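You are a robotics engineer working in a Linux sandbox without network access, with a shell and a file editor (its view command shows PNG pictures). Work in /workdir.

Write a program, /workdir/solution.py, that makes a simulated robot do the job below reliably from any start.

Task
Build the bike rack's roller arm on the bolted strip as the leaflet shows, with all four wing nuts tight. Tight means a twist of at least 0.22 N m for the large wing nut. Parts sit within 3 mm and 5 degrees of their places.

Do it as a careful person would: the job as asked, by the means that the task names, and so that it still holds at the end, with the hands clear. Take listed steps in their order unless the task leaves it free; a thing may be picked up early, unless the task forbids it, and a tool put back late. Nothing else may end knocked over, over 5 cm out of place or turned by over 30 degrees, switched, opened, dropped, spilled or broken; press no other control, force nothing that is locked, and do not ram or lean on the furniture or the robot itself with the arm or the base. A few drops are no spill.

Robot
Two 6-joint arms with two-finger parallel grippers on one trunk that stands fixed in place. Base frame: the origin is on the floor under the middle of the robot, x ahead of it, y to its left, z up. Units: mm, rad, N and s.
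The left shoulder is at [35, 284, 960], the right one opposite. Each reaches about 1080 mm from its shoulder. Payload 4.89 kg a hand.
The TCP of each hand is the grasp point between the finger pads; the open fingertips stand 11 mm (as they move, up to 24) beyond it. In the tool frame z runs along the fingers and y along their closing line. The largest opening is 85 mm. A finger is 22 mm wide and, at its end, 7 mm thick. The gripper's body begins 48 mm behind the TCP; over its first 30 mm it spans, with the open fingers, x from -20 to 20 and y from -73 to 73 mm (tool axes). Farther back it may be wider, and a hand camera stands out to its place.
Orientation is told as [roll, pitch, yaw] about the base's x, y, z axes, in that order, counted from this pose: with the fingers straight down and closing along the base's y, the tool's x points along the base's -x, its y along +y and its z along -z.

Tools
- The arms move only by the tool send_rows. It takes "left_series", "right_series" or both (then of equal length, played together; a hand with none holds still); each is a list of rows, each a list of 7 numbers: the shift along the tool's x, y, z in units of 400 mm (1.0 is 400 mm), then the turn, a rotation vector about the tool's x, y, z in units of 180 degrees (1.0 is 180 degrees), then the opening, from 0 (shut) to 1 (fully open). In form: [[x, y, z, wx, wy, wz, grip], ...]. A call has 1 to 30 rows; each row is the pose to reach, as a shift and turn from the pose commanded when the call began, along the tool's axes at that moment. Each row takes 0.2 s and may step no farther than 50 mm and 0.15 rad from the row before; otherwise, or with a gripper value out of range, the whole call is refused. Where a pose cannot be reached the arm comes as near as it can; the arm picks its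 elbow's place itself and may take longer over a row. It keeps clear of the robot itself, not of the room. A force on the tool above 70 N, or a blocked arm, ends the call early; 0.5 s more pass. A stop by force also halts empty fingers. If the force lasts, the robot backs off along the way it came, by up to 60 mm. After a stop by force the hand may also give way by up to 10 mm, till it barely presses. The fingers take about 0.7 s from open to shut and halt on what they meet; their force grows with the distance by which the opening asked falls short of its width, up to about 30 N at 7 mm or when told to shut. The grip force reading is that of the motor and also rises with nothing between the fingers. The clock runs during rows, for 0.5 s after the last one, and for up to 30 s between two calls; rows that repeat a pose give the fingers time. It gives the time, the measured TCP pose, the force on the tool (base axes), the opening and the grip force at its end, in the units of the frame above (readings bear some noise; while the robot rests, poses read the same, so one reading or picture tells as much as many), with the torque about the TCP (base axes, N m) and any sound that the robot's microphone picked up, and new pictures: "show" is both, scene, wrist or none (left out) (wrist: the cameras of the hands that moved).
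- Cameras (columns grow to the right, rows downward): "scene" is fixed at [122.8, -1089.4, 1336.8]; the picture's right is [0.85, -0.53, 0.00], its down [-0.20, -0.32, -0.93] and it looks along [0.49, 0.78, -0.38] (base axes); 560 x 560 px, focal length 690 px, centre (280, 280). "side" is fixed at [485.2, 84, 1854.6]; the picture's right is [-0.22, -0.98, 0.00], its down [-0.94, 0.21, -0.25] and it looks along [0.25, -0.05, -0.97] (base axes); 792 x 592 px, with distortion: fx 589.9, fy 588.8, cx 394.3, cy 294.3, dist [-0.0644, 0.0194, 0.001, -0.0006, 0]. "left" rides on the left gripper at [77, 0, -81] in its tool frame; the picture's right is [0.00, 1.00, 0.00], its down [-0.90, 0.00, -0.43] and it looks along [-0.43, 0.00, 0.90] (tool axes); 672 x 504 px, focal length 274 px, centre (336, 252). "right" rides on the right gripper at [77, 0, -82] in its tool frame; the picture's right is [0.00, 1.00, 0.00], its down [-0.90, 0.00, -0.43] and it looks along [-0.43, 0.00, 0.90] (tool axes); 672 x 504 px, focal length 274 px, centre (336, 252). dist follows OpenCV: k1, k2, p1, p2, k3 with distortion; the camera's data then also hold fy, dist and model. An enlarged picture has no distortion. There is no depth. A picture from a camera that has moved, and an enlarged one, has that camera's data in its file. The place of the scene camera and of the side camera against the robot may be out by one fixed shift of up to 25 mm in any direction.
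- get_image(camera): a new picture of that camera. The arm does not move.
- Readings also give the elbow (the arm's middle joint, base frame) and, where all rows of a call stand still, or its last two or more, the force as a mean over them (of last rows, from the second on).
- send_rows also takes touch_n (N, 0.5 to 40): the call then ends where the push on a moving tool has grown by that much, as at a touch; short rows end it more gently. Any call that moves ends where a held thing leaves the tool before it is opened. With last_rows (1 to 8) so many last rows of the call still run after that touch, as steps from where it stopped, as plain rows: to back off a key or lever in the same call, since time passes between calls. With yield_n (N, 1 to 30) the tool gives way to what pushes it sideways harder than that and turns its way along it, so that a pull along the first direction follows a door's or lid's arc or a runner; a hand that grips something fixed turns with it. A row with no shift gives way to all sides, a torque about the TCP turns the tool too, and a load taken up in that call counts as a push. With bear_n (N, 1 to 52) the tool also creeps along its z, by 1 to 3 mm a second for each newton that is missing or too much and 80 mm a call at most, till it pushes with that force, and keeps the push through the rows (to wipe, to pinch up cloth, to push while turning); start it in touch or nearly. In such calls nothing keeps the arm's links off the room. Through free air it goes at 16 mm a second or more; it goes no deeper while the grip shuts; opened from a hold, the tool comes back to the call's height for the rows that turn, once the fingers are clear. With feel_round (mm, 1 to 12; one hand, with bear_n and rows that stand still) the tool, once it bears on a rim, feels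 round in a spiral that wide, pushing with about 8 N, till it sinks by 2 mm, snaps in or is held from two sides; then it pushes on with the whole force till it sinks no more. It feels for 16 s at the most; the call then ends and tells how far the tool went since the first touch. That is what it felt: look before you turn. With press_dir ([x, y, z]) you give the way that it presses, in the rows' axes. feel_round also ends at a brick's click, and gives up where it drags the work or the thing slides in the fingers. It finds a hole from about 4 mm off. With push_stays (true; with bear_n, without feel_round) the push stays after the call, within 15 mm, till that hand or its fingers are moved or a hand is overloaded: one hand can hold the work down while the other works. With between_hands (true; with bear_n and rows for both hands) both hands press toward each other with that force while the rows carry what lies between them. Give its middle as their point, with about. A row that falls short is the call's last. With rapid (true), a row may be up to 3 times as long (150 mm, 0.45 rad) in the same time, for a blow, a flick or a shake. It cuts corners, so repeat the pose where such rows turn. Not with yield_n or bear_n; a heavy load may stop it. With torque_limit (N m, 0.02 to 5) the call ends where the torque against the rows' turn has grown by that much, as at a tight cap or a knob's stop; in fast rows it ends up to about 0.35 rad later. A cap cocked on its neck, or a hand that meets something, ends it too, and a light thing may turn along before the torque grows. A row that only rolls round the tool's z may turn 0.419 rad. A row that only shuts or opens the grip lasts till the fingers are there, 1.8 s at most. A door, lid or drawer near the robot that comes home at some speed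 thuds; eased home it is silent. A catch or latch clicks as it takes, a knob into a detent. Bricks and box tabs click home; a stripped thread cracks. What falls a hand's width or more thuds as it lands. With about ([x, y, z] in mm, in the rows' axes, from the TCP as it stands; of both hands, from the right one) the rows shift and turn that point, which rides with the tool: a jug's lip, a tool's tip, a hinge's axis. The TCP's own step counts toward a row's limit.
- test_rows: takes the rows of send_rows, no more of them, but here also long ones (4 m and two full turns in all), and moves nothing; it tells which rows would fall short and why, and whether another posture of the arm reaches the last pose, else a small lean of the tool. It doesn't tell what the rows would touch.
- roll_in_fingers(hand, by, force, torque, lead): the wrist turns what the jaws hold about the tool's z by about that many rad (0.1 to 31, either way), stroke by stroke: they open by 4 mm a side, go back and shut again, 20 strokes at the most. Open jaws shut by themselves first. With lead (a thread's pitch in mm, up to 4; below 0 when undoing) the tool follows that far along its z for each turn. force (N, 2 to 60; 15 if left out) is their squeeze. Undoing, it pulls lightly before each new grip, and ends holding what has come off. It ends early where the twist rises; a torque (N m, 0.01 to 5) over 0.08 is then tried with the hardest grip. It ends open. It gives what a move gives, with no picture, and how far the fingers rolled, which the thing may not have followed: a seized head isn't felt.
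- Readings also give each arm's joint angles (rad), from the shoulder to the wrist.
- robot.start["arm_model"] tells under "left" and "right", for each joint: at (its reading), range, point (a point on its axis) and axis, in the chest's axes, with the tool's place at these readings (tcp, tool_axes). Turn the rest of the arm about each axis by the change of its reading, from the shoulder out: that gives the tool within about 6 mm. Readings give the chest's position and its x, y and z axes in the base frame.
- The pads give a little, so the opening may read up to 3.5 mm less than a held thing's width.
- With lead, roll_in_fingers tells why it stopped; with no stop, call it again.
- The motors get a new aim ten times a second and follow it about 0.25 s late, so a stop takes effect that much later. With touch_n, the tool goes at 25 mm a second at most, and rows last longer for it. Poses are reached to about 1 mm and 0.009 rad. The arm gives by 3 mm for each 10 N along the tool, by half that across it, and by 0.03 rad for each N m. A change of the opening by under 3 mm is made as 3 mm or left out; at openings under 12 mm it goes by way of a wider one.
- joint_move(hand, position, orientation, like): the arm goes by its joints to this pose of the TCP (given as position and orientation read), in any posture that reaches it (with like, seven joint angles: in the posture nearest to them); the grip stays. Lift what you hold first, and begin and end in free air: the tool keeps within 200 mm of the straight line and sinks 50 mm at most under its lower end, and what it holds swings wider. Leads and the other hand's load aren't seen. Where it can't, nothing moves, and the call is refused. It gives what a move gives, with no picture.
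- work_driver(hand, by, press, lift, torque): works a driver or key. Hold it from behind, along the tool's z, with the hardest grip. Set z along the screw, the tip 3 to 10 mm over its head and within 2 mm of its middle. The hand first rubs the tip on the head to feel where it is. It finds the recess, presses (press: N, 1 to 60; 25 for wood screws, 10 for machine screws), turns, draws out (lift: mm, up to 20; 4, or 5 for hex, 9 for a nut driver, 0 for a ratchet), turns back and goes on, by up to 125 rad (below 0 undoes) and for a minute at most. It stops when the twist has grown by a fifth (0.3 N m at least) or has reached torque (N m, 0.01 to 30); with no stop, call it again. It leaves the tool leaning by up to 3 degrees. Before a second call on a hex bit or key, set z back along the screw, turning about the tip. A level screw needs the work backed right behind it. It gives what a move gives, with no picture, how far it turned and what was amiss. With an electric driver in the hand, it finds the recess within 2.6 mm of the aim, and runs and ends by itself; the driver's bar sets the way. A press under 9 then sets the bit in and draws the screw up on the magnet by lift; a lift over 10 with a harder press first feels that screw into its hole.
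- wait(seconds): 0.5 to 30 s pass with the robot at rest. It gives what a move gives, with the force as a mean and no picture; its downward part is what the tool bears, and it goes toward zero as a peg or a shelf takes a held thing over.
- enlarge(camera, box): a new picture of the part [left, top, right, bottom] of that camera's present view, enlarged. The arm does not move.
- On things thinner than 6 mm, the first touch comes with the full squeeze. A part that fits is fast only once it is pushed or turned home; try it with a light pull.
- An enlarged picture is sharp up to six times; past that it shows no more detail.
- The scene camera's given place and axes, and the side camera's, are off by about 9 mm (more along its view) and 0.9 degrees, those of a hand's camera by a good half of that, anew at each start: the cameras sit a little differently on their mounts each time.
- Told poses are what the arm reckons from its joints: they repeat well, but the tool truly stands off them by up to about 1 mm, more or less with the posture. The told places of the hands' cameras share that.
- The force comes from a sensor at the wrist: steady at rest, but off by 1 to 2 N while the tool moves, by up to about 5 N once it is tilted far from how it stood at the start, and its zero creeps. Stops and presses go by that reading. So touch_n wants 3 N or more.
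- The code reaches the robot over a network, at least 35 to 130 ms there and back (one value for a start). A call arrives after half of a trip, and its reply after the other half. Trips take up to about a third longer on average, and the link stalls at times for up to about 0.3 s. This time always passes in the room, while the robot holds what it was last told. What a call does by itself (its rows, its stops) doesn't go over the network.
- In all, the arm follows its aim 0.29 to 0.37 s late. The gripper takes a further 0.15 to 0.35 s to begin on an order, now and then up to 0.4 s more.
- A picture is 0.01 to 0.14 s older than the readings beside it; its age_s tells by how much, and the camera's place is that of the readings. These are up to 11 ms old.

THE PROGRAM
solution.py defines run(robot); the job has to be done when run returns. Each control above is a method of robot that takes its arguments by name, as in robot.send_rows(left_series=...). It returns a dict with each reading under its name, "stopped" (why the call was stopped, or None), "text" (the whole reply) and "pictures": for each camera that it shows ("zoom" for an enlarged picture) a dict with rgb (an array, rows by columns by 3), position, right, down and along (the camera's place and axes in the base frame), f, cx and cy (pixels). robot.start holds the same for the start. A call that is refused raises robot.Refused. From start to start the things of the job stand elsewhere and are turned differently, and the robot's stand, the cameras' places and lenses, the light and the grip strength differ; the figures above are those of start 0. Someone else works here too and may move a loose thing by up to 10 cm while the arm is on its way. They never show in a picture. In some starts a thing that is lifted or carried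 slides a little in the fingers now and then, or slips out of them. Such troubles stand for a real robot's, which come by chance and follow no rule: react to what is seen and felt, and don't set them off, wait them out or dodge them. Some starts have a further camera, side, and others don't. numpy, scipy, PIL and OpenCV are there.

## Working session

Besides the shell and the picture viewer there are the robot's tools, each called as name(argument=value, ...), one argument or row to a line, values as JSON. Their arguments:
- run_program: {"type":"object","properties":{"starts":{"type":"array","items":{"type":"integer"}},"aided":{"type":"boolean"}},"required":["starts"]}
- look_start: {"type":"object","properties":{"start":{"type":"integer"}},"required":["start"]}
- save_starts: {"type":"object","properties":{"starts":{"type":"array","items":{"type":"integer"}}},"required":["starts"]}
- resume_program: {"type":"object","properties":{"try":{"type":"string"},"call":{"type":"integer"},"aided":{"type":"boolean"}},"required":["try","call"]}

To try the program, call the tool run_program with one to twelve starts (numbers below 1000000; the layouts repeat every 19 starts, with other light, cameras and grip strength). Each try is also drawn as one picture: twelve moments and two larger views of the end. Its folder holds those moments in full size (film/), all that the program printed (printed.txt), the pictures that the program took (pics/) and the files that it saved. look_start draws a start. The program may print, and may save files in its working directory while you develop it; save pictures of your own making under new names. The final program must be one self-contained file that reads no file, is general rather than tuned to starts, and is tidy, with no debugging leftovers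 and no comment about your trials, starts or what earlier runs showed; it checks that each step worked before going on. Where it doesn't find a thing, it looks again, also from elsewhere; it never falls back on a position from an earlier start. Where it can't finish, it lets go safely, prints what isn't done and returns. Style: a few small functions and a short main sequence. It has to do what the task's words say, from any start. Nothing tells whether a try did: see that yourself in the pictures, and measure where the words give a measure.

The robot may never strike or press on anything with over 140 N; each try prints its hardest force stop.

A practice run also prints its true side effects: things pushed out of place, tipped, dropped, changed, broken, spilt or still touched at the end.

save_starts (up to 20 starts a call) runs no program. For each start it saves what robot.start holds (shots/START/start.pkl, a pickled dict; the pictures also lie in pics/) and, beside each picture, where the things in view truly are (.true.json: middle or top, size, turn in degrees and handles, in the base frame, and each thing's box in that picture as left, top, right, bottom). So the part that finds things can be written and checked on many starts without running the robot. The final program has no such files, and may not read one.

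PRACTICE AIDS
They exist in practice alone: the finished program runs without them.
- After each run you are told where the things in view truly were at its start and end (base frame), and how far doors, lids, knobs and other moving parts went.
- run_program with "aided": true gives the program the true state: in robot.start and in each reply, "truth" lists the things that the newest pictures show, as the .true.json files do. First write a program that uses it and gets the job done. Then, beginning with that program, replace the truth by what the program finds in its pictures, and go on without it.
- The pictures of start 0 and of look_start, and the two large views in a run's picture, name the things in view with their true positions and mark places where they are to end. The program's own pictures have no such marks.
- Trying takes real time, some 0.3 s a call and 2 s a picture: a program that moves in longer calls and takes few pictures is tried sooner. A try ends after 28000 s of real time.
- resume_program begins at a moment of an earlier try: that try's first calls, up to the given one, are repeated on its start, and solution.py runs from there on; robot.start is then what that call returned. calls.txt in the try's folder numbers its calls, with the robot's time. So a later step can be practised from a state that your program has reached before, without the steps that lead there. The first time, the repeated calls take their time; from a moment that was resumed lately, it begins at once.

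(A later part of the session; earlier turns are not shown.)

```bash
cd /workdir && cat src/1_geom.py src/2_edges.py src/3_parts.py
```

```text
"""Builds the bike rack's roller arm on its bolted strip, in the order of the leaflet.

Parts are found, and found again before each grasp and each insertion, by fitting edge models to the
pictures of the hand cameras. Poses are 4 x 4 matrices in mm; angles are in degrees.
"""
import copy
import itertools
from dataclasses import dataclass, replace
from functools import cached_property, lru_cache, partial

import cv2
import numpy as np
from scipy.spatial.transform import Rotation

# ---------------------------------------------------------------- poses

X, Y, Z = np.eye(3)
norm = np.linalg.norm


def unit(v):
    return v / norm(v, axis=-1, keepdims=True)


def turn(axis, degrees=None):
    """Rotation about an axis by degrees, or by a rotation vector."""
    return Rotation.from_rotvec(axis if degrees is None else np.radians(degrees) * np.asarray(axis)).as_matrix()


def rotvec(R):
    return Rotation.from_matrix(R).as_rotvec()


def swing(a, b):
    """The shortest rotation that takes direction a to direction b."""
    return Rotation.align_vectors([b], [a])[0].as_matrix()


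def pose(p=(0, 0, 0), R=np.eye(3)):
    T = np.eye(4)
    T[:3, :3], T[:3, 3] = R, p
    return T


def spin(axis, degrees):
    return pose(R=turn(axis, degrees))


def inv(T):
    return pose(-T[:3, :3].T @ T[:3, 3], T[:3, :3].T)


def apply(T, points):
    """Points (n x 3, or one) moved by a pose, or by each of a stack of poses."""
    origin = T[:3, 3] if T.ndim == 2 else T[:, None, :3, 3]
    return np.asarray(points, float) @ np.swapaxes(T[..., :3, :3], -1, -2) + origin


def shifted(T, by):
    T = T.copy()
    T[..., :3, 3] += by
    return T


def tilt_of(T):
    return np.degrees(np.arccos(np.clip(abs(T[..., 2, 2]), 0, 1)))


def levelled(T):
    return pose(T[:3, 3], swing(T[:3, 2], Z * np.sign(T[2, 2])) @ T[:3, :3])


def angle_between(A, B):
    return np.degrees(norm(rotvec(A[:3, :3].T @ B[:3, :3])))


# ---------------------------------------------------------------- shapes

def ring(radius, n=40, at=(0, 0)):
    a = (np.arange(n) + 0.5) * 2 * np.pi / n
    return np.c_[np.cos(a), np.sin(a)] * radius + at


def rectangle(dx, dy, at=(0, 0)):
    return np.array([[dx, -dy], [dx, dy], [-dx, dy], [-dx, -dy]], float) + at


def outward(outline):
    """An anticlockwise outline in the plane z = 0, and the normals of its sides."""
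    flat = np.c_[outline, np.zeros(len(outline))]
    return flat, unit(np.cross(np.roll(flat, -1, 0) - flat, Z))


class Solid:
    """A convex body."""

    def __init__(self, corners, normals):
        self.corners, self.normals, self.offsets = corners, normals, (corners @ normals.T).max(0)
        self.centre = corners.mean(0)
        self.radius = norm(corners - self.centre, axis=1).max()

    def at(self, T):
        return Solid(apply(T, self.corners), self.normals @ T[:3, :3].T)

    def hides(self, points, eye, margin):
        """Which points lie behind the body, grown by margin, as seen from eye."""
        rate, room = (eye - points) @ self.normals.T, self.offsets + margin - points @ self.normals.T
        t = room / np.where(abs(rate) < 1e-9, 1e-9, rate)
        return np.where(rate < 0, t, 0).max(1).clip(0) < np.where(rate >= 0, t, 1).min(1)


def prism(outline, z0, z1):
    flat, normals = outward(outline)
    return Solid(np.vstack([flat + z0 * Z, flat + z1 * Z]), np.vstack([normals, Z, -Z]))


def box(xs, ys, zs):
    return prism(rectangle(np.ptp(xs) / 2, np.ptp(ys) / 2, (np.mean(xs), np.mean(ys))), *zs)


class Shape:
    """A body made of prisms: points along its edges, and its convex pieces."""

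    def __init__(self, step=1.5):
        self.step, self.solids = step, []
        self.edges = np.zeros((0, 13))  # point, stretch of edge, both faces' normals, seen only in outline

    def edge(self, a, b, n1, n2, T=np.eye(4), smooth=False):
        n = max(1, round(norm(b - a) / self.step))
        points = apply(T, a + (b - a) * (np.arange(n)[:, None] + 0.5) / n)
        rest = np.r_[T[:3, :3] @ (b - a) / n, T[:3, :3] @ n1, T[:3, :3] @ n2, smooth]
        self.edges = np.vstack([self.edges, np.c_[points, np.tile(rest, (n, 1))]])

    def add(self, outline, z0, z1, T=np.eye(4), pieces=None, bevel=0.0):
        flat, normals = outward(outline)
        top, bottom = (z1 - bevel) * Z, (z0 + bevel) * Z
        for a, b, n, before in zip(flat, np.roll(flat, -1, 0), normals, np.roll(normals, 1, 0)):
            self.edge(a + top, b + top, n, Z, T)
            self.edge(a + bottom, b + bottom, n, -Z, T)
            self.edge(a + bottom, a + top, n, before, T, smooth=True)
        self.solids += [prism(piece, z0, z1).at(T) for piece in pieces or [outline]]
        return self

    def drill(self, radius, z0, z1, places=((0, 0),)):
        for place in places:
            rim = outward(ring(radius, 24, place))[0]
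            for a, b in zip(rim, np.roll(rim, -1, 0)):
                self.edge(a + z1 * Z, b + z1 * Z, Z, Z)
                self.edge(a + z0 * Z, b + z0 * Z, -Z, -Z)
        return self

    def at(self, T):
        return [solid.at(T) for solid in self.solids]

    @cached_property
    def points(self):
        return self.edges[::1 + len(self.edges) // 400, :3]

    @cached_property
    def centre(self):
        return (self.edges[:, :3].min(0) + self.edges[:, :3].max(0)) / 2


# ---------------------------------------------------------------- fitting shapes to pictures

class View:
    """A picture with its camera's pose; screens are the solids known to stand in the way."""

    def __init__(self, picture, T, screens=()):
        self.T, self.screens, self.rgb = T, list(screens), np.asarray(picture["rgb"])[..., :3]
        self.f, self.centre = picture["f"], np.array([picture["cx"], picture["cy"]]) - 0.5
        self.size = np.array(self.rgb.shape[1::-1])
        self.light = cv2.GaussianBlur((self.rgb.astype(np.float32) / 255) ** 2.2, (0, 0), 0.8)
        self.tone = np.sqrt(255 * self.light ** (1 / 2.2) + 8)

    def behind(self, screens, T=None):
        """The same picture with further screens, or as if taken from another pose."""
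        view = copy.copy(self)
        view.screens, view.T = self.screens + screens, self.T if T is None else T
        return view

    def project(self, points):
        q = apply(inv(self.T), points)
        return q[..., :2] / np.maximum(q[..., 2:], 1) * self.f + self.centre

    def inside(self, uv, border=3):
        return ((uv > border) & (uv < self.size - 1 - border)).all(-1)

    def screened(self, points):
        hidden, eye = ~self.inside(self.project(points)), self.T[:3, 3]
        if self.screens:
            towards = np.array([solid.centre for solid in self.screens]) - eye
            grazing = (towards ** 2).sum(1) - np.array([solid.radius + 1 for solid in self.screens]) ** 2
            near = (unit(points - eye) @ towards.T > np.sqrt(grazing.clip(0))).any(0) | (grazing < 0)
            for solid in itertools.compress(self.screens, near):
                hidden |= solid.hides(points, eye, 1.0)
        return hidden

    def visible_edges(self, shape, T):
        """The shape's edge points that can be seen: the points, their pixels, normals and weights.

        The weights add up to 1 if nothing stands in the way."""
        eye, e = apply(inv(T), self.T[:3, 3]), shape.edges
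        front1, front2 = (((eye - e[:, :3]) * e[:, k:k + 3]).sum(1) > 0 for k in (6, 9))
        e = e[np.where(e[:, 12] > 0, front1 ^ front2, front1 | front2)]
        if len(shape.solids) > 1:
            e = e[~np.any([solid.hides(e[:, :3], eye, -0.25) for solid in shape.solids], 0)]
        points = apply(T, e[:, :3])
        uv, seen = self.project(points), ~self.screened(points)
        along = self.project(apply(T, e[:, :3] + 0.1 * e[:, 3:6])) - uv + 1e-9
        length = norm(along, axis=1)
        return e[seen, :3], uv[seen], unit(along[seen, ::-1]) * [1, -1], length[seen] / length.sum()

    def find_edges(self, uv, normal, span):
        """For each edge point the best edge in the picture within span (pixels), and its clearness."""
        s = np.arange(-int(span) - 2, int(span) + 3)
        line = uv[:, None] + s[None, :, None] * normal[:, None]
        profile = sum(sample(self.light, line + k * normal[:, None, ::-1] * [1, -1]) for k in (-2, 0, 2)) / 3
        profile *= 3.6 * (profile.mean(1, keepdims=True) + 0.003) ** -0.77
        slope = norm(profile[:, 2:] - profile[:, :-2], axis=2)
        left, mid, right, s = slope[:, :-2], slope[:, 1:-1], slope[:, 2:], s[2:-2]
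        clear = np.where((mid >= left) & (mid > right), mid ** 2 / (mid ** 2 + 0.5 ** 2), 0)
        best = (clear * np.exp(-(s / span) ** 2)).argmax(1)
        a, b, c, clear = (v[np.arange(len(best)), best] for v in (left, mid, right, clear))
        offset = s[best] + np.clip(0.5 * (c - a) / np.maximum(2 * b - a - c, 1e-6), -0.5, 0.5)
        return uv + offset[:, None] * normal, clear

    def top_view(self, image, frame, xs, ys):
        """The image laid on the frame's plane z = 0, and where it has any content."""
        uv = self.project(apply(frame, np.stack(np.broadcast_arrays(xs[:, None], ys[None], 0.0), -1)))
        return sample(image, uv), self.inside(uv)


def sample(image, uv):
    uv = uv.astype(np.float32)
    return cv2.remap(image, uv[..., 0], uv[..., 1], cv2.INTER_LINEAR, borderMode=cv2.BORDER_REPLICATE)


def fit(shape, T, view, slack, axes=np.eye(3), least=0.0):
    """Fit a shape's pose to a view; it may shift (3 x mm) and turn (3 x degrees) by about slack along the axes.

    Gives the pose and the share of the edges in view (of at least so much of all) that the picture bears out."""
    sigma, x = np.r_[slack[:3], np.radians(slack[3:])] + 1e-6, np.zeros(6)
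    steps, centre, share = np.diag([0.1] * 3 + [0.002] * 3), apply(T, shape.centre), 0.0
    scale = view.f / max(apply(inv(view.T), centre)[2], 30)

    def nudged(by):
        R = turn(axes @ by[3:])
        return pose(centre + axes @ by[:3] - R @ centre, R) @ T

    for reach in (3, 2, 1.2, 0.7, 0.5):
        points, uv, normal, weight = view.visible_edges(shape, nudged(x))
        if len(points) < 15:
            return T, 0.0
        found, clear = view.find_edges(uv, normal, max(reach * scale, 1.5))
        e, *moved = (((view.project(apply(nudged(at), points)) - found) * normal).sum(1) / scale
                     for at in (x, *(x + steps)))
        J, dx = (np.array(moved) - e).T / steps.sum(0), np.zeros(6)
        for width in (1, 0.5, 0.3):
            w = clear * weight / weight.mean() / (1 + ((e + J @ dx) / (width * reach)) ** 2) ** 2 / (0.5 * reach) ** 2
            dx = -np.linalg.solve(J.T * w @ J + np.diag(sigma ** -2), J.T * w @ e + x / sigma ** 2)
        x += dx
        share = weight @ (clear * np.exp(-0.5 * ((e + J @ dx) / max(0.35, 0.9 / scale)) ** 2)) / max(weight.sum(), least)
    return nudged(x), share


def search(shape, guesses, view, radius, keep):
    """Slide each guessed pose sideways by up to radius (mm); gives the poses that match the picture best."""
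    camera, outline = inv(view.T), apply(guesses[0], shape.points)
    scale = view.f / max(apply(camera, outline.mean(0))[2], 30)
    pixels, margin = view.project(outline), 1.3 * scale * (radius + 25)
    low = np.clip(pixels.min(0) - margin, 0, view.size - 20).astype(int)
    high = np.clip(pixels.max(0) + margin, low + 20, view.size).astype(int)
    step = 1.3 if radius < 12 else 2.0
    k = min(1.0, 2 / step / scale)
    tone = cv2.resize(view.tone[low[1]:high[1], low[0]:high[0]], None, fx=k, fy=k, interpolation=cv2.INTER_AREA)
    tone = cv2.GaussianBlur(tone, (0, 0), 0.6)
    g = (cv2.Sobel(tone, cv2.CV_32F, 1, 0) + 1j * cv2.Sobel(tone, cv2.CV_32F, 0, 1)) / 4
    field = (g * g).sum(2) / ((abs(g) ** 2).sum(2) + 0.7 ** 2)  # the edges' doubled directions
    field = cv2.GaussianBlur(np.dstack([field.real, field.imag]).astype(np.float32), (0, 0), 1.2)
    ticks = np.arange(-(radius // step), radius // step + 1) * step
    shifts = np.array([(x, y, 0) for x in ticks for y in ticks if np.hypot(x, y) <= radius + 0.6])
    ranked = []
    for T in guesses:
        points, _, normal, length = view.visible_edges(shape, T)
        if len(points) < 15:
            continue
        some = np.searchsorted(length.cumsum(), np.linspace(0.005, 0.995, 50 + len(points) // 8) * length.sum())
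        doubled = (normal[some] @ [1, 1j]) ** 2
        weight = np.exp(3 * (doubled[:, None] / doubled).real).sum(1) ** -0.5  # rare directions count more
        q = (apply(camera @ T, points[some]) + (shifts @ camera[:3, :3].T)[:, None]).astype(np.float32)
        seen = sample(field, (q[..., :2] / q[..., 2:] * view.f + view.centre - low + 0.5) * k - 0.5)
        match = (seen[..., 0] * doubled.real + seen[..., 1] * doubled.imag) @ weight / weight.sum()
        ranked.append((match.max(), shifted(T, shifts[match.argmax()])))
    return [T for _, T in sorted(ranked, key=lambda entry: -entry[0])[:keep]]


def best_fit(shape, guesses, view, radius, slack, keep=3, **options):
    fits = [fit(shape, T, view, slack, **options) for T in search(shape, guesses, view, radius, keep)]
    return max(fits, key=lambda entry: entry[1], default=(guesses[0], 0.0))


# ---------------------------------------------------------------- the kit

BOLT_Y = (141.5, 45.0, -45.0, -141.5)  # along the strip
BOLT_TOP, COVER_TOP, BOARD, PITCH = 119.3, 106.0, 15.0, 1.25
HOLES = [(0, y) for y in BOLT_Y]
WING = [(7.7, 2.9), (12.9, 4.6), (19.7, 13.2), (19.7, 20.35), (15.85, 23.2), (11.6, 21.7), (6.5, 10.0)]
HALF_FORK = [(18.8, 66), (-30, 66), (-84.8, 54), (-84.8, 36), (-40, 28), (-22.4, 14)]


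def disc(radius, height, hole, sides=40, bevel=0.0):
    return Shape().add(ring(radius, sides), 0, height, bevel=bevel).drill(hole, 0, height)


def wing_nut():
    shape = Shape(1.0).add(ring(8.25, 32), 0, 11.7, bevel=0.6).drill(4.2, 0, 11.7)
    for s in (1, -1):
        shape.add(WING, -2, 2, pose(R=np.c_[s * Y, Z, s * X]))
    return shape


def tyre_fork():
    half, prong = np.array(HALF_FORK), np.array([(-19, 66), *HALF_FORK[1:], (-19, 14)])
    outline = np.vstack([half, (-19.2, 0), half[::-1] * [1, -1]])
    pieces = [rectangle(19, 66), prong, prong[::-1] * [1, -1]]
    return Shape(2.5).add(outline, 0, BOARD, pieces=pieces).drill(4.7, 0, BOARD, HOLES[1:3])


def bolted_strip():
    shape = Shape(3.0).add(rectangle(19, 166.5), 0, BOARD)
    shape.edges = shape.edges[(shape.edges[:, 2] > BOARD - 1) | (abs(shape.edges[:, 1]) < 135)]
    for place in HOLES:
        shape.add(ring(4, 12, place), BOLT_TOP - 21.6, BOLT_TOP - 1.5)
    return shape


@lru_cache(None)
def bolt_tips(ys):
    shape = Shape(1.0).drill(3, BOLT_TOP, BOLT_TOP, [(0, y) for y in ys])
    for y in ys:
        shape.add(ring(4, 24, (0, y)), BOLT_TOP - 21.6, BOLT_TOP - 1.5)
    return shape


@lru_cache(None)
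def bolt_in_cover(y, washer):
    """A bolt's tip with the cover around it, and with or without its washer."""
    shape = Shape(3.0).add(rectangle(19, 166.5), COVER_TOP - BOARD, COVER_TOP)
    shape.edges = shape.edges[abs(shape.edges[:, 1] - y) < 40]
    shape.step, top = 1.0, COVER_TOP + 3 * washer
    if washer:
        shape.add(ring(11.4, 40, (0, y)), COVER_TOP, top)
    shape.drill(5.05 if washer else 4.7, top, top, [(0, y)]).drill(3, BOLT_TOP, BOLT_TOP, [(0, y)])
    return shape.add(ring(4, 24, (0, y)), top, BOLT_TOP - 1.5)


SHAPE = dict(flange=disc(24.9, 8, 4.65, bevel=0.5), roller=disc(16.95, 60, 5.6, bevel=0.1),
             spacer=disc(20.05, 30.5, 4.6, sides=8), washer=disc(11.4, 3, 5.05, bevel=0.1),
             cover=Shape(3.0).add(rectangle(19, 166.5), 0, BOARD).drill(4.7, 0, BOARD, HOLES),
             fork=tyre_fork(), nut=wing_nut())
STRIP = bolted_strip()
BOLTS = [prism(ring(4, 12, place), BOARD, BOLT_TOP) for place in HOLES]
SPINS = dict(flange=24, roller=24, washer=24, spacer=8, nut=2, cover=2, fork=1)  # like poses about the hole

# The leaflet's steps: the part, the places along the strip, the height of the seat.
OUTER, INNER = BOLT_Y[::3], BOLT_Y[1:3]
LEAFLET = [("flange", OUTER, 15), ("roller", OUTER, 23), ("flange", OUTER, 83), ("spacer", INNER, 15),
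           ("fork", [0], 45.5), ("spacer", INNER, 60.5), ("cover", [0], 91), ("washer", BOLT_Y, 106),
           ("nut", BOLT_Y, 109)]

# The mat and what is fixed to it, about the middle of the strip.
BENCH_HEIGHT = 750.0  # a first guess for the search
MAT_X, MAT_Y, TABLE, LEAFLET_FOOT, WALL = (-185, 135), (-460, 460), -12.0, 140, 285
PEGS = [(0, -235 - 55 * k) for k in range(4)]
RESTS = [("cover", (100, 0, 12)), ("fork", (104, 330, 12))] + [("washer", (*peg, 12)) for peg in PEGS]
FIXTURES = ([box((-32, 32), (s * 135, s * 179), (0, 12)) for s in (1, -1)]
            + [box((73, 127), (s * 81, s * 99), (0, 12)) for s in (1, -1)]
            + [box((17, 124), (330 + s * 36, 330 + s * 54), (0, 12)) for s in (1, -1)]
            + [prism(ring(r, 12, peg), 0, top) for peg in PEGS for r, top in ((9, 12), (2.7, 20))])


@lru_cache(None)
def symmetries(kind):
    """The moves of a part that leave it looking the same."""
    height = 2 * SHAPE[kind].centre[2]
    flips = [np.eye(4)] + [pose(height * Z, turn(X, 180))] * (kind != "nut")
    return np.array([flip @ spin(Z, 360 * k / SPINS[kind]) for flip in flips for k in range(SPINS[kind])])
```

```bash
cd /workdir && cat src/4_arm.py src/5_bench.py
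```

```text
# ---------------------------------------------------------------- the arms

FULL_OPENING = 85.0
DOWN = np.diag([-1.0, 1.0, -1.0])  # the tool's axes at roll, pitch and yaw zero
STRETCH_MARGIN = 5.0               # how far short of straight the arm stays
TWIST_LIMIT = 170.0                # the last joint's range, less a margin
PAD_EDGES = [((-10.5, 0, -30), (-10.5, 0, -5)), ((-6, 0, -0.2), (6, 0, -0.2)), ((11, 1.75, -35), (11, 1.75, -6)),
             ((11, 6.8, -12), (11, 6.8, -6)), ((10, 1.5, -1.75), (10, 6, -1.75)), ((11, 1.5, -37.25), (11, 6, -37.25))]


class Mishap(Exception):
    """A step did not go as planned."""


class Slip(Mishap):
    """The held part has left the fingers."""


def fingertip(opening):
    """How far the fingertips stand beyond the TCP."""
    return 24.3 - 57 * (1 - np.cos(np.arcsin((opening / 2 - 5.9) / 57)))


def hand_boxes(opening, tip):
    """Pads, fingers, links, body and camera, each as its x, y and z ranges in the tool's frame."""
    y = opening / 2
    finger = [((-11, 11), (y, y + 7.5), (tip - 38, tip)), ((-8, 8), (y + 7, y + 14), (tip - 44, tip - 6)),
              ((-15, 15), (y, y + 32), (-48, tip - 43)), ((-20, 20), (0, y / 2 + 51), (-66, -48)),
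              ((-20, 20), (0, 71), (-102, -66))]
    body = [((-38, 38), (-38, 38), (-180, -102)), ((-54, -29), (-18, 18), (-120, -82)),
            ((65, 97), (-16, 16), (-115, -83)), ((37, 70), (-8, 8), (-128, -105))]
    return [(xs, sorted(np.multiply(ys, s)), zs) for xs, ys, zs in finger for s in (1, -1)] + body


@lru_cache(64)
def hand_points(opening, shut):
    """Points all over the hand as it shuts from one opening to the other."""
    points = []
    for ranges in hand_boxes(opening, fingertip(shut)):
        grid = np.stack(np.meshgrid(*(np.linspace(a, b, int((b - a) / 10) + 2) for a, b in ranges)), -1).reshape(-1, 3)
        points.append(grid[((grid == grid.min(0)) | (grid == grid.max(0))).any(1)])
    return np.vstack(points)


def told_axes(picture):
    return Rotation.from_matrix(np.c_[picture["right"], picture["down"], picture["along"]]).as_matrix()


class Arm:
    """One arm with its gripper and camera."""

    def __init__(self, robot, side):
        self.robot, self.side, self.asked = robot, side, FULL_OPENING
        self.shift = np.zeros(3)  # from this arm's readings to the frame that both arms share
        self.load = self.held = self.grasp = None  # the part in hand, its pose in the tool's frame, the grasp
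        self.read(robot.start)
        self.measure_links(robot.start["arm_model"][side], robot.start["chest position"])
        self.calibrate(robot.start["pictures"][side])
        self.home = pose([400, 520 * np.sign(self.shoulder[1]), 1080], DOWN)  # clear of the bench and the other arm

    def measure_links(self, model, chest):
        points, axes = np.array(model["point"]), np.array(model["axis"])
        self.shoulder, self.offset = points[0] + chest, (points[6] - points[0]) @ axes[1]
        links = np.diff(points[[0, 3, 4]], axis=0)
        self.length = norm(links - np.outer(links @ axes[1], axes[1]), axis=1).sum()
        self.wrist = abs((points[6] - points[5]) @ axes[5])
        self.hand = norm(np.cross(model["tcp"] - points[5], axes[5]))

    def calibrate(self, picture):
        """Find the camera's true place on the hand from where it sees the finger pads."""
        self.told_eye = inv(self.T) @ pose(picture["position"], told_axes(picture))
        self.lens, pads = View(picture, self.told_eye), Shape(1.0)
        for s in (1, -1):
            for a, b in (np.array(PAD_EDGES) + [0, self.width / 2, fingertip(self.width)]) * [1, s, 1]:
                pads.edge(a, b, X, X)
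        guesses = [pose(z * Z, turn(Z, a)) for z in range(-18, 19, 3) for a in (-1.5, 0, 1.5)]
        T, self.calibration = best_fit(pads, guesses, self.lens, 16, [4, 4, 6, 2, 2, 2], 6)
        self.eye = inv(T) @ self.told_eye

    def read(self, reply):
        R = Rotation.from_euler("xyz", reply[self.side + "_orientation"]).as_matrix() @ DOWN
        self.T = pose(reply[self.side + "_position"] + self.shift, R)
        self.width = reply[self.side + "_grip_width"]
        self.force, self.moment = (np.array(reply[self.side + name]) for name in ("_wrist_force", "_moment"))

    def carried(self):
        """Points of the held part, in the tool's frame."""
        return apply(self.held, self.load.shape.points) if self.load else np.zeros((0, 3))

    # Reach. These take a pose of the tool, or a stack of them.

    def joints(self, T):
        """The places of the three wrist joints, and the direction of the last joint's zero."""
        centre = T[..., :3, 3] - self.hand * T[..., :3, 2]
        x, y, _ = np.moveaxis(centre - self.shoulder, -1, 0)
        plane = np.arctan2(y, x) - np.arcsin(np.clip(self.offset / np.hypot(x, y), -1, 1))
        across = np.stack([-np.sin(plane), np.cos(plane), 0 * plane], -1)
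        zero = unit(np.cross(T[..., :3, 2], across))
        bend = centre - self.wrist * zero
        return np.stack([centre, bend, bend - self.offset * across], -2), zero

    def twist(self, T):
        zero = self.joints(T)[1]
        return np.degrees(np.arctan2(-(zero * T[..., :3, 1]).sum(-1), -(zero * T[..., :3, 0]).sum(-1)))

    def spare_reach(self, T):
        return self.length - STRETCH_MARGIN - norm(self.joints(T)[0][..., 2, :] - self.shoulder, axis=-1)

    def twisted(self, T, twist):
        return T @ spin(Z, self.twist(T) - twist)

    def drawn_in(self, T):
        """The pose, drawn toward the shoulder as far as the reach demands."""
        for _ in range(20):
            if self.spare_reach(T) >= -1:
                break
            T = shifted(T, unit((self.shoulder - T[:3, 3]) * [1, 1, 0]) * -self.spare_reach(T))
        return T

    def headroom(self, relief, T, opening, shut, margin):
        """How far the arm could sink from this pose before it came within margin of something."""
        joints = self.joints(T)[0]
        forearm = joints[2] + np.outer([0.1, 0.2, 0.3], self.shoulder - joints[2])
        return min(relief.headroom(apply(T, hand_points(round(opening), round(shut))), margin),
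                   relief.headroom(np.vstack([joints, forearm]), 56) - 62)

    # Motion. These give why the arm stopped early, or None.

    def send(self, rows, **options):
        """Play rows of shift (mm), rotation vector (rad) and opening (mm)."""
        rows = np.array(rows, float) / [400, 400, 400, np.pi, np.pi, np.pi, FULL_OPENING]
        reply = self.robot.send_rows(**{self.side + "_series": rows.tolist()}, **options)
        self.read(reply)
        if self.load and self.width < 0.5 * self.grasp.width:
            lost, self.load = self.load, None
            raise Slip(f"the {lost.kind} left the fingers")
        return reply["stopped"]

    def between(self, A, B, step):
        """Poses from A to B that ease in and out and keep the last joint within its range."""
        tilt, a, b = rotvec(swing(A[:3, 2], B[:3, 2])), self.twist(A), self.twist(B)
        n = int(1.5 * norm(B[:3, 3] - A[:3, 3]) / step) + 1
        while True:
            s = np.arange(1, n + 1) / n
            poses = [self.drawn_in(self.twisted(pose(A[:3, 3] + k * (B - A)[:3, 3], turn(k * tilt) @ A[:3, :3]),
                                                a + k * (b - a))) for k in s * s * (3 - 2 * s)]
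            worst = max(map(angle_between, [A] + poses, poses))
            if worst < 7.8:
                return poses
            n = int(n * worst / 7.5) + 1

    def follow(self, poses, **options):
        start = self.T
        while poses:
            steps = [inv(start) @ T for T in poses[:len(poses) // 2 if 30 < len(poses) <= 60 else 30]]
            rows = [[*D[:3, 3], *rotvec(D[:3, :3]), self.asked] for D in steps]
            rows = list(itertools.takewhile(lambda row: norm(row[3:6]) < 2.8, rows))
            stopped = self.send(rows, **options)
            if stopped:
                return stopped
            start, poses = poses[len(rows) - 1], poses[len(rows):]
        return None

    def move(self, *targets, step=42.0):
        """Move through free air."""
        poses = [self.T]
        for T in targets:
            if T is targets[-1] or norm((T - poses[-1])[:3, 3]) > 3 or angle_between(T, poses[-1]) > 1:
                poses += self.between(poses[-1], T, step)
        stopped = self.follow(poses[1:] + poses[-1:])
        if stopped or norm((self.T - poses[-1])[:3, 3]) > 12:
            raise Mishap(stopped or "the arm fell short")

    def feel(self, *legs, touch=6.0):
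        """Move straight along the legs, each a target and the length of a row, till the tool touches."""
        poses = [self.T]
        for T, step in legs:
            start = poses[-1]
            n = int(max(norm((T - start)[:3, 3]) / step, angle_between(start, T) / 3)) + 1
            D = inv(start) @ T
            poses += [start @ pose(k / n * D[:3, 3], turn(k / n * rotvec(D[:3, :3]))) for k in range(1, n + 1)]
        return self.follow(poses[1:], touch_n=touch)

    def settle(self, T, within):
        for _ in range(3):
            if norm((T - self.T)[:3, 3]) < within and angle_between(self.T, T) < 0.5 * within:
                break
            self.move(T)

    def grip(self, opening):
        self.asked = float(np.clip(opening, 0, FULL_OPENING))
        self.send([[0, 0, 0, 0, 0, 0, self.asked]] * 2)

    def let_go(self, opening):
        self.load = None
        self.grip(opening)

    # Pictures.

    def fingers(self, T):
        return [box(*ranges).at(T) for ranges in hand_boxes(self.width, fingertip(self.width))[:6]]

    def sight(self, T):
        """What the camera would have in view from a pose of the tool."""
        return self.lens.behind(self.fingers(T), T @ self.eye)

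    def view(self, picture):
        tool = pose(self.T[:3, 3], told_axes(picture) @ self.told_eye[:3, :3].T)
        return View(picture, tool @ self.eye, self.fingers(tool))

    def enlarge(self, low, high):
        return self.robot.enlarge(camera=self.side, box=np.rint([*low, *high]).astype(int).tolist())["pictures"]["zoom"]

    def look(self, points, border):
        """A picture that is enlarged to show the points with a border (mm) around them."""
        uv = self.sight(self.T).project(np.vstack([points + border * d for d in (X, -X, Y, -Y)]))
        low, high, whole = uv.min(0).clip(0, self.lens.size), uv.max(0).clip(0, self.lens.size), self.lens.size
        half = whole * np.clip(((high - low) / whole).max(), 0.2, 1) / 2
        middle = np.clip((low + high) / 2, half, whole - half)
        return self.view(self.enlarge(middle - half, middle + half))

    def look_wide(self):
        """A sharp picture of all that lies clear of the fingers, put together from four enlarged ones."""
        size = np.array([4, 3]) * min(round(0.195 * self.lens.f), self.lens.size[0] // 8)
        corner = np.array([self.lens.size[0] // 2 - size[0], 0])
        tiles = [self.enlarge(corner + size * at, corner + size * at + size) for at in ((0, 0), (1, 0), (0, 1), (1, 1))]
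        a, b, c, d = (np.asarray(tile["rgb"], np.float32)[..., :3] + 1 for tile in tiles)
        top, bottom = (np.hstack([l, r * np.median(l[:, -2:] / r[:, :2], (0, 1))]) for l, r in ((a, b), (c, d)))
        rgb = np.vstack([top, bottom * np.median(top[-2:] / bottom[:2], (0, 1))])
        return self.view(dict(tiles[0], rgb=rgb))


# ---------------------------------------------------------------- the bench and what lies on it

@dataclass(eq=False)
class Part:
    kind: str
    T: np.ndarray
    share: float = 0.6  # how well the last picture bore it out
    misses: int = 0     # how often it could not be taken
    moves: int = 0      # how often it was set down elsewhere

    @property
    def shape(self):
        return SHAPE[self.kind]

    @property
    def centre(self):
        return apply(self.T, self.shape.centre)


SEATS = [Part(kind, pose([0, y, z])) for kind, ys, z in LEAFLET for y in ys]  # in the strip's frame


class Relief:
    """A height map of the bench with the given solids on it."""
    CELL, XS, YS = 2.0, np.arange(-340, 340, 2.0), np.arange(-760, 760, 2.0)

    def __init__(self, frame, solids):
        self.frame, self.grown = frame, {}
        x, y = np.meshgrid(self.XS, self.YS, indexing="ij")
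        self.top = np.where((MAT_X[0] <= x) & (x <= MAT_X[1]) & (abs(y) <= MAT_Y[1]), 0, TABLE).astype(np.float32)
        leaflet = (x > LEAFLET_FOOT) & (abs(y) < 225)
        self.top[leaflet] = np.minimum(TABLE + (x[leaflet] - LEAFLET_FOOT) * 2.75, 280)
        self.top[x > WALL] = 2000
        for solid in solids:
            corners = apply(inv(frame), solid.corners)
            outline, cover = cv2.convexHull(self.cells(corners, 16)[:, ::-1].copy()), np.zeros(self.top.shape, np.uint8)
            cv2.fillConvexPoly(cover, outline, 1, shift=4)
            np.maximum(self.top, corners[:, 2].max(), out=self.top, where=cover > 0)

    def cells(self, points, fine=1):
        cells = (points[..., :2] - [self.XS[0], self.YS[0]]) / self.CELL
        return np.rint(cells.clip(0, np.array(self.top.shape) - 1) * fine).astype(np.int32)

    def headroom(self, points, margin=0):
        """The least height of the points over whatever lies under them or within margin to the side."""
        n = 2 * round(margin / self.CELL) + 1
        if n not in self.grown:
            self.grown[n] = (cv2.dilate if n > 0 else cv2.erode)(self.top, np.ones((abs(n), abs(n)), np.uint8))
        points = apply(inv(self.frame), points)
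        cells = self.cells(points)
        return (points[..., 2] - self.grown[n][cells[..., 0], cells[..., 1]]).min(-1)

    def rested(self, shape, T, eye):
        """The pose, moved along the line of sight till the shape rests on the bench."""
        ray = apply(T, shape.centre) - eye
        return shifted(T, -self.headroom(apply(T, shape.points)) * ray / ray[2])


class Bench:
    """What is known of the bench: its level frame, the loose strip, the parts and other things."""

    def __init__(self, frame, arms):
        self.frame, self.strip, self.arms = frame, frame, arms
        self.loose, self.mounted, self.clutter = [Part(kind, frame @ pose(p)) for kind, p in RESTS], [], []

    def lacks(self, kind):
        known = sum(part.kind == kind and part.share > SURE for part in self.loose + self.mounted)
        return known < sum(seat.kind == kind for seat in SEATS)

    def things(self, without=None):
        """The solids of all parts, which hide what lies behind them."""
        loose = [solid for part in self.loose if part is not without for solid in part.shape.at(part.T)]
        return loose + [solid for part in self.mounted for solid in part.shape.at(self.strip @ part.T)]

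    def bolts(self):
        return [bolt.at(self.strip) for bolt in BOLTS]

    def fixtures(self):
        return [f.at(self.frame) for f in FIXTURES] + [STRIP.solids[0].at(self.strip)] + self.bolts()

    def relief(self, without=None, finished=False):
        """The bench's heights as they are, or with the whole roller arm built."""
        to_come = [solid for seat in SEATS * finished for solid in seat.shape.at(self.strip @ seat.T)]
        return Relief(self.frame, self.fixtures() + self.things(without) + self.clutter + to_come)

    @cached_property
    def ground(self):
        """What loose parts may rest on."""
        low = [f.at(self.frame) for f in FIXTURES + STRIP.solids[:1] if f.corners[:, 2].max() <= BOARD]
        return Relief(self.frame, low)
```

```bash
cd /workdir && cat src/6_find.py src/7_plan.py
```

```text
# ---------------------------------------------------------------- finding parts

SEEN, SURE = 0.45, 0.58  # shares of a part's edges that a picture bears out
STEADY, LOOSE = [3, 3, 0.7, 1, 1, 10], [3, 3, 2, 8, 8, 10]  # slack for a part that lies flat, or anyhow
ROLLS = dict(roller=[0], spacer=[0], nut=[0, -18.5, 18.5])  # how a part on its side may be turned about its hole


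@lru_cache(None)
def attitudes(kind, anyhow):
    """The ways a kind of part may be turned: as it rests on the flat, or anyhow."""
    step = dict(spacer=11.25, nut=15, fork=4, cover=1.5).get(kind, 360)
    spins = np.arange(0, 360 / SPINS[kind] if step < 360 else 1, step)
    if kind in ("fork", "cover"):
        return [turn(Z, a) for a in spins]
    if anyhow:
        return [turn(Z, a) @ turn(Y, tilt) @ turn(Z, b) for tilt in range(10, 180 if kind == "nut" else 90, 16)
                for a in np.linspace(0, 360, round(22 * np.sin(np.radians(tilt))) + 2)[1:] for b in spins]
    return [turn(Z, a) for a in spins] + [turn(Z, a) @ turn(Y, 90) @ turn(Z, b) for b in ROLLS.get(kind, ())
                                          for a in range(0, 360 if kind == "nut" else 180, 10)]


def guesses_at(bench, kind, eye, spot, anyhow):
    """Poses in which a part resting on the bench would be seen in front of the spot."""
    shape = SHAPE[kind]
    anchors = [(*hole, BOARD) for hole in dict(fork=HOLES[1:3], cover=HOLES).get(kind, [])] or [shape.centre]
    return [bench.ground.rested(shape, pose(spot - R @ anchor, R), eye)
            for R in attitudes(kind, anyhow) for anchor in anchors]


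def rests_near(part):
    """The poses in which the part could rest on the flat with about its present heading, the nearest first."""
    centre, poses = part.shape.centre, []
    for side in [np.eye(4)] + [spin(Z, roll) @ spin(Y, 90) for roll in ROLLS.get(part.kind, ())]:
        flat = levelled(part.T @ side) @ inv(side)
        if flat[2, 2] > -0.9 or part.kind != "nut":
            poses.append(shifted(flat, part.centre - apply(flat, centre)))
    return sorted(poses, key=partial(angle_between, part.T))


def refit(bench, part, view, radius):
    """Fit a loose part anew within radius of where it was; gives the pose and its share."""
    shape, view = part.shape, view.behind(bench.things(part) + bench.bolts())
    yaws = dict(spacer=(0, -12, 12), nut=(0, -12, 12), fork=(0, -4, 4), cover=(0, -1.5, 1.5)).get(part.kind, (0,))
    starts = [part.T] + [T for T in rests_near(part) if 5 < angle_between(T, part.T) < 42]
    guesses = [pose(part.centre) @ spin(Z, a) @ pose(-part.centre) @ T for a in yaws for T in starts]
    T, share = best_fit(shape, guesses, view, radius, LOOSE, 2 + len(starts), least=0.4)
    flat = rests_near(Part(part.kind, T))[0]
    if angle_between(flat, T) < 14:
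        flat, its_share = fit(shape, bench.ground.rested(shape, flat, view.T[:3, 3]), view, STEADY, least=0.4)
        if its_share > 0.75 * share:
            return flat, its_share
    return T, share


def identify(bench, view, spot, kinds, thorough):
    """The part that is seen in front of a spot of the mat's plane, or None."""
    best, most = None, SEEN
    for anyhow in (False, True)[:1 + thorough]:
        for kind in kinds:
            if anyhow and most > SURE and kind != best.kind:
                continue
            guesses = guesses_at(bench, kind, view.T[:3, 3], spot, anyhow)
            radius, slack = dict(flange=28, roller=34, spacer=24, nut=24).get(kind, 14), LOOSE if anyhow else STEADY
            T, share = best_fit(SHAPE[kind], guesses, view, radius, slack, 12 if anyhow else 4, least=0.8)
            if share - 0.05 * anyhow > most:
                best, most = Part(kind, T, share), share
    return best


class EdgeMap:
    """The edges on the bench that nothing known accounts for, seen from above."""
    XS, YS = np.arange(-235, 270, 1.0), np.arange(-640, 640, 1.0)

    def __init__(self, view, frame):
        self.frame, self.eye = frame, apply(inv(frame), view.T[:3, 3])
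        top, seen = view.top_view(np.log(cv2.GaussianBlur(view.light, (0, 0), 1) + 0.004), frame, self.XS, self.YS)
        g = (cv2.Sobel(top, cv2.CV_32F, 1, 0) + 1j * cv2.Sobel(top, cv2.CV_32F, 0, 1)) / 8
        energy = (abs(g) ** 2).mean(2) + 1e-9
        self.direction = (g * g).mean(2) / energy
        self.strength = np.clip((np.sqrt(energy) - 0.1) / 0.15, 0, 1) * seen
        self.strength[(self.XS[:, None] > LEAFLET_FOOT - 3) & (abs(self.YS) < 260)] = 0
        for z in (0, TABLE):
            rim = self.pixels(apply(frame, box(MAT_X, MAT_Y, (z, z)).corners))
            cv2.polylines(self.strength, [rim], True, 0, 5)

    def pixels(self, points):
        rays = apply(inv(self.frame), points) - self.eye
        flat = self.eye + rays * (self.eye[2] / np.maximum(-rays[:, 2:], 20))
        return cv2.convexHull(np.rint(flat[:, 1::-1] - [self.YS[0], self.XS[0]]).astype(np.int32))

    def erase(self, solids):
        for outline in (self.pixels(solid.corners) for solid in solids):
            cv2.fillConvexPoly(self.strength, outline, 0)
            cv2.polylines(self.strength, [outline], True, 0, 10)

    def busiest(self):
        """The spot with the most edges of all directions around it, and their amount."""
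        def near(values):
            return cv2.GaussianBlur(cv2.resize(values, None, fx=1 / 3, fy=1 / 3, interpolation=cv2.INTER_AREA), (0, 0), 3.5)

        aligned = self.strength * self.direction
        amount = near(self.strength) - np.hypot(near(aligned.real.copy()), near(aligned.imag.copy()))
        i, j = np.unravel_index(amount.argmax(), amount.shape)
        return apply(self.frame, [self.XS[3 * i + 1], self.YS[3 * j + 1], 0]), amount[i, j]


def take_stock(bench, view):
    """Bring the list of loose parts, and of other things in the way, up to date with a view."""
    for part in list(bench.loose):
        if view.behind(bench.things(part)).screened(apply(part.T, part.shape.points)).mean() < 0.4:
            found = Part(part.kind, *refit(bench, part, view, 5))
            if found.share < SEEN:
                bench.loose.remove(part)
            elif found.share > part.share or norm(found.centre - part.centre) > 3:
                part.T, part.share = found.T, found.share
    bench.clutter = [thing for thing in bench.clutter if view.screened(thing.centre[None])[0]]
    edges = EdgeMap(view, bench.frame)
    edges.erase(bench.fixtures() + bench.things() + view.screens)
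    for _ in range(30):
        spot, amount = edges.busiest()
        if amount < 0.045:
            break
        kinds = [kind for kind in SHAPE if bench.lacks(kind)]
        uneven = bench.ground.headroom(spot[None], 36) < bench.ground.headroom(spot[None], -36) - 5
        part = identify(bench, view.behind(bench.things()), spot, kinds, uneven)
        unknown = prism(ring(16, 12), 0, 45).at(pose(spot))
        if part:
            part.T, part.share = refit(bench, part, view, 2)
            bench.loose.append(part)
        else:
            bench.clutter.append(unknown)
        edges.erase(part.shape.at(part.T) if part else [unknown])


def rough_bench(view):
    """The bench's frame from the pattern of strip, cleats and cover on the mat, and how well it matches."""
    red = np.log(view.tone[..., 0] ** 2 / view.tone[..., 1])
    x, y = np.meshgrid(np.arange(-60, 119, 3.0), np.arange(-225, 226, 3.0), indexing="ij")
    pattern = ((abs(abs(x - 50) - 50) < 20) & (abs(y) < 167)) | ((abs(x) < 32) & (abs(abs(y) - 160) < 21))
    xs, ys, matches = np.arange(-360, 420, 3.0), np.arange(-600, 600, 3.0), []
    grain = np.random.default_rng(0).uniform(0, 0.02, (len(xs), len(ys))).astype(np.float32)
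    for yaw in np.arange(-24, 25, 1.5):
        frame = pose([750, 0, BENCH_HEIGHT + 20], turn(Z, yaw))
        top, seen = view.top_view(red, frame, xs, ys)
        top = np.where(seen, top, np.median(top[seen])) + grain
        match = cv2.matchTemplate(top, pattern.astype(np.float32), cv2.TM_CCOEFF_NORMED)
        i, j = np.unravel_index(match.argmax(), match.shape)
        matches.append((frame @ pose([xs[i] - x[0, 0], ys[j] - y[0, 0], -20]), match.max()))
    return max(matches, key=lambda entry: entry[1])


def exact_bench(view, rough):
    """The bench's level frame, from the edges of the strip, its bolts and the cover."""
    shape = bolted_strip().add(rectangle(19, 166.5, (100, 0)), 12, 27).drill(4.7, 12, 27, np.add(HOLES, (100, 0)))
    guesses = [rough @ pose(z * Z, turn(Z, a)) for a in (-1.5, 0, 1.5) for z in range(-24, 25, 6)]
    T, share = best_fit(shape, guesses, view, 24, [4, 4, 8, 0.15, 0.15, 1.5], 6)
    return levelled(T), share


# ---------------------------------------------------------------- choosing grasps

BLOCKED = np.inf
CLEARANCE = 0.5  # of the fingertips over the mat

# Ways to pinch a nut: the closing line, the width, the point between the pads, the faces they must meet, the cost.
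BY_WINGS = (Y, 39.8, 16.8 * Z, [[(x, y, z) for x in (-2, 2) for z in (14, 19.5)] for y in (19.7, -19.7)], 0)
BY_ENDS = (Z, 20.8, 10.2 * Z, [[(x, y, 13) for x in (-2, 2)] for y in (7, -7)], 150)


@dataclass(eq=False)
class Grasp:
    T: np.ndarray        # the tool's pose in the part's frame
    contact: np.ndarray  # the point between the pads, in the part's frame
    width: float
    cost: float = 0.0
    mounts: bool = True  # whether the part can go onto its bolt in this grasp


@dataclass
class Plan:
    """How an arm takes a part, and whether it goes to its seat or is first set down in one of the goal poses."""
    cost: float = BLOCKED
    part: Part = None
    arm: Arm = None
    grasp: Grasp = None
    tool: np.ndarray = None
    opening: float = FULL_OPENING
    goals: np.ndarray = None


def cheapest(plans):
    return min(plans, key=lambda plan: plan.cost, default=Plan())


def grasp_of(width, contact, depth, lean, azimuth=0, aside=None, **more):
    """A grasp that leans about its closing line, with the pads' lowest corner depth below the contact."""
    sin, cos = abs(np.sin(np.radians(lean))), np.cos(np.radians(lean))
    aside = min(abs(lean) / 25, 1) * max(0, 11 - depth) if aside is None else aside
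    on_pad = [-np.sign(lean) * aside, 0, fingertip(width) - (depth - (11 - aside) * sin) / cos]
    R = turn(Z, azimuth) @ turn(Y, lean) @ DOWN
    return Grasp(pose(contact - R @ on_pad, R), np.array(contact, float), width, **more)


@lru_cache(None)
def grasps(kind):
    leans = (0, -15, 15, -30, 30, -45, 45)
    if kind in ("flange", "roller", "spacer"):
        width, height, depth = dict(flange=(50, 5.6, 4), roller=(34.5, 45, 15), spacer=(37, 24, 9))[kind]
        return [grasp_of(width, height * Z, depth, lean) for lean in leans]
    if kind == "washer":
        return ([grasp_of(24, 1.5 * Z, 4.5, lean) for lean in leans[:5]]
                + [grasp_of(24, 2.2 * Z, 1.4, lean, cost=40) for lean in leans[:3]])
    if kind == "nut":
        return [grasp_of(16.5, 8 * Z, 4.5, lean, 90, mounts=not lean) for lean in leans[:5]]
    width, x = dict(fork=(40.3, -1.3), cover=(38, 0))[kind]
    return [grasp_of(width, (x, 0, 7.5), depth, lean, azimuth, cost=cost) for depth, cost in ((12, 0), (6, 30))
            for lean in (0, -8, 8, -16, 16, -24, 24, -32, 32, -42, 42) for azimuth in (90, -90)]


def pinch(part, relief, style, way, lean, roll):
    """A grasp of a nut from above that reaches as low as it can; roll is how far it follows the nut's slope."""
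    line, width, contact, cheeks, cost = style
    x, y, z = way * part.T[:3, :3] @ line
    slope = np.degrees(np.arcsin(np.clip(z, -1, 1)))
    tool = pose(apply(part.T, contact), turn(Z, np.degrees(np.arctan2(-x, y))) @ turn(X, roll * np.clip(slope, -30, 30)))
    tool = tool @ grasp_of(width, 0 * Z, 10, lean, aside=abs(lean) / 4).T
    swept = np.vstack([hand_points(round(width) + play, round(width)) for play in (0, 10)])
    tool = tool @ pose(max(0, CLEARANCE - relief.headroom(apply(tool, swept))) / tool[2, 2] * Z)
    on_pads = apply(inv(tool) @ part.T, cheeks)
    overlap = np.minimum(fingertip(width) - on_pads[..., 2], 11 - abs(on_pads[..., 0])).max(1).min()
    holds = overlap > 1.8 and abs(slope) * (1 - roll) < 22
    cost += 20 * max(0, 4 - overlap) + 5 * roll + 0.04 * lean ** 2
    return Grasp(inv(part.T) @ tool, contact, width, cost if holds else BLOCKED, mounts=False)


def pinches(part, relief):
    """Grasps that serve to move a nut however it lies: across the tips of its wings, or else along its hole."""
    styles = [(BY_WINGS, lean) for lean in (0, -12, 12, -24, 24)] + [(BY_ENDS, 0)]
    return [min((pinch(part, relief, style, way, lean, roll) for roll in (0, 0.33, 0.67, 1)), key=lambda grasp: grasp.cost)
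            for style, lean in styles * (part.kind == "nut") for way in (1, -1)]


def strain(arm, tools, rise, twist=0.0):
    """What speaks against each of the tool's poses, from which it must be able to rise so far."""
    spare = np.minimum(arm.spare_reach(tools), arm.spare_reach(shifted(tools, rise * Z)))
    turned, tilt = arm.twist(tools), np.degrees(np.arccos(np.clip(-tools[:, 2, 2], -1, 1)))
    cost = (0.25 * tilt + 0.008 * tilt ** 2 + 0.05 * abs(turned - twist) + 0.6 * (12 - spare).clip(0)
            + 0.05 * (-100 * tools[:, 2, 0]).clip(0) ** 1.5)  # a low camera sees badly
    far = tools[:, 1, 3] * np.sign(arm.shoulder[1]) < -330
    return np.where((spare < 0) | (abs(turned) > TWIST_LIMIT - 4) | (tilt > 68) | far, BLOCKED, cost)


def best_pose(arm, grasp, tools, costs, relief, short=1.5, per_mm=10.0):
    """The cheapest of the tool's poses with room for the hand, which may stop up to short above the pose."""
    best = Plan()
    for i in np.argsort(costs):
        if costs[i] + grasp.cost >= best.cost:
            break
        for play, margin, extra in ((14, 6, 0), (10, 2, 15), (6, 0, 45)):
            opening = min(grasp.width + play, FULL_OPENING)
            lacking = max(0, CLEARANCE - arm.headroom(relief, tools[i], opening, grasp.width, margin))
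            cost = costs[i] + grasp.cost + extra + per_mm * lacking
            if lacking <= short and cost < best.cost:
                best = Plan(cost, None, arm, grasp, shifted(tools[i], lacking * Z), opening)
    return best


def best_pick(arm, grasp, part, relief):
    """The pads may meet the part a little askew."""
    askew = dict(fork=(0, 3, 6, 10), cover=(0, 3, 6, 10, 14)).get(part.kind, (0, 8) if tilt_of(part.T) > 3 else (0,))
    angles, across, alike = np.unique([askew, np.negative(askew)]), unit(np.cross(grasp.T[:3, 1], Z)), symmetries(part.kind)
    rolled = np.array([pose(grasp.contact) @ spin(across, a) @ pose(-grasp.contact) @ grasp.T for a in angles])
    tools = (part.T @ alike[:, None] @ rolled).reshape(-1, 4, 4)
    return best_pose(arm, grasp, tools, strain(arm, tools, 20) + np.tile(2 * abs(angles), len(alike)), relief)


def all_picks(bench, part, relief):
    plans = [best_pick(arm, grasp, part, relief) for arm in bench.arms for grasp in grasps(part.kind)]
    for grasp, arm in itertools.product(pinches(part, relief), bench.arms):
        tools = (part.T @ grasp.T)[None]
        plans.append(best_pose(arm, grasp, tools, strain(arm, tools, 20), relief, 0.6))
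    return sorted((plan for plan in plans if plan.cost < BLOCKED), key=lambda plan: plan.cost)


def best_place(arm, grasp, held, goals, relief):
    """Where the tool sets a part down in one of the goal poses."""
    tools = goals @ inv(held)
    return best_pose(arm, grasp, tools, strain(arm, tools, 15), relief, 7, 8)


def best_mount(bench, arm, grasp, held, seat, relief):
    """Where the tool lets go of a part on its bolts."""
    alike = turns(24) if seat.kind == "nut" else symmetries(seat.kind)
    tools, height = bench.strip @ seat.T @ alike @ inv(held), BOLT_TOP - seat.T[2, 3]
    costs = strain(arm, tools, height + 4, 160 if seat.kind == "nut" else 0)
    if seat.kind == "nut":
        costs[arm.twist(tools) < 140] = BLOCKED
    return best_pose(arm, grasp, tools, costs, relief, max(height - 7, 0), 0.4)


@lru_cache(None)
def turns(n):
    return np.array([spin(Z, 360 * k / n) for k in range(n)])


def free_spots(bench, part, near):
    """Places on the mat that will stay free, the roomy ones and those near the given point first."""
    relief = bench.relief(part, finished=True)
    spots = apply(bench.frame, [(x, y, 0) for x in range(MAT_X[0] + 35, MAT_X[1] - 30, 22)
                                for y in range(MAT_Y[0] + 60, MAT_Y[1] - 55, 25)])
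    room = sum(relief.headroom(spots[:, None], margin) > -0.5 for margin in (32, 44, 58))
    order, chosen = np.argsort(norm(spots - near, axis=1) - 120 * room), []
    for spot in spots[order][room[order] > 0]:
        if all(norm(spot - other) > 60 for other in chosen):
            chosen.append(spot)
    return chosen[:8]


def resting_turns(part):
    """Sets of attitudes to set a part down in, the best first.

    A nut may be let go at a slant, from which it rights itself; or else on its side, or about to fall on it."""
    if part.kind != "nut":
        return [turns(24) @ symmetries(part.kind)[0 if part.T[2, 2] > 0 else -1]]
    wings_to_robot = [spin(Z, 180 + a) for a in range(-60, 61, 20)]
    return [[S @ spin(Y, tilt) @ flip for tilt in tilts for S in headings for flip in symmetries("nut")]
            for tilts, headings in (((0, 24), turns(24)), ((90,), wings_to_robot), ((120,), wings_to_robot))]


def resting_at(shape, attitude, spot):
    return shifted(attitude, spot - apply(attitude, shape.centre) * [1, 1, 0] - apply(attitude, shape.points)[:, 2].min() * Z)


def plan_direct(bench, part, seat, relief):
    """The best way to take a part straight to its seat."""
    plans = []
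    for arm, grasp in itertools.product(bench.arms, grasps(part.kind)):
        mount = best_mount(bench, arm, grasp, inv(grasp.T), seat, relief) if grasp.mounts else Plan()
        if mount.cost < cheapest(plans).cost:
            plans.append(best_pick(arm, grasp, part, relief))
            plans[-1].cost, plans[-1].part = plans[-1].cost + mount.cost, part
    return cheapest(plans)


def plan_relay(bench, part, seat, relief):
    """The best way to set a part down elsewhere, so that it gets nearer to going onto its seat."""
    near = (part.centre + 2 * apply(bench.strip, seat.T[:3, 3] if seat else np.zeros(3))) / 3
    spots, picks = free_spots(bench, part, near), all_picks(bench, part, relief)
    for rank, attitudes_there in enumerate(resting_turns(part)):
        best = Plan()
        for spot in spots:
            goals = np.array([resting_at(part.shape, T, spot) for T in attitudes_there])
            extra = 60 + 100 * rank + 0.05 * norm(spot - near)
            if seat and rank == 0:
                extra += plan_direct(bench, Part(part.kind, goals[0]), seat, relief).cost
            for pick in itertools.takewhile(lambda pick: pick.cost + extra < best.cost, picks):
                cost = pick.cost + extra + best_place(pick.arm, pick.grasp, inv(pick.grasp.T), goals, relief).cost
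                best = cheapest([best, replace(pick, cost=cost, part=part, goals=goals)])
        if best.part:
            return best
    return Plan()


def plan_for(bench, seat):
    """The best next move toward filling a seat."""
    parts = [part for part in bench.loose if part.kind == seat.kind]
    best = Plan()
    for planner, good_enough in ((plan_direct, 90), (plan_relay, BLOCKED)):
        for part in parts:
            plan = planner(bench, part, seat, bench.relief(part))
            plan.cost += 80 * part.misses + 20 * part.moves + 600 * max(0, SURE - part.share)
            best = cheapest([best, plan])
        if best.cost < good_enough:
            break
    return best


def plan_clearing(bench):
    """A move for a part that the growing roller arm would shut in; it has no part if there is none."""
    for part in bench.loose:
        x, y, _ = apply(inv(bench.frame), part.centre)
        near = part.kind in ("spacer", "nut") and abs(x + 20) < 110 and abs(y) < 300
        if near and part.share > SURE and part.misses + part.moves < 2:
            now, later = (cheapest(all_picks(bench, part, bench.relief(part, finished))) for finished in (False, True))
            if later.cost > min(now.cost + 25, 100) and (plan := plan_relay(bench, part, None, bench.relief(part))).part:
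                return plan
    return Plan()
```

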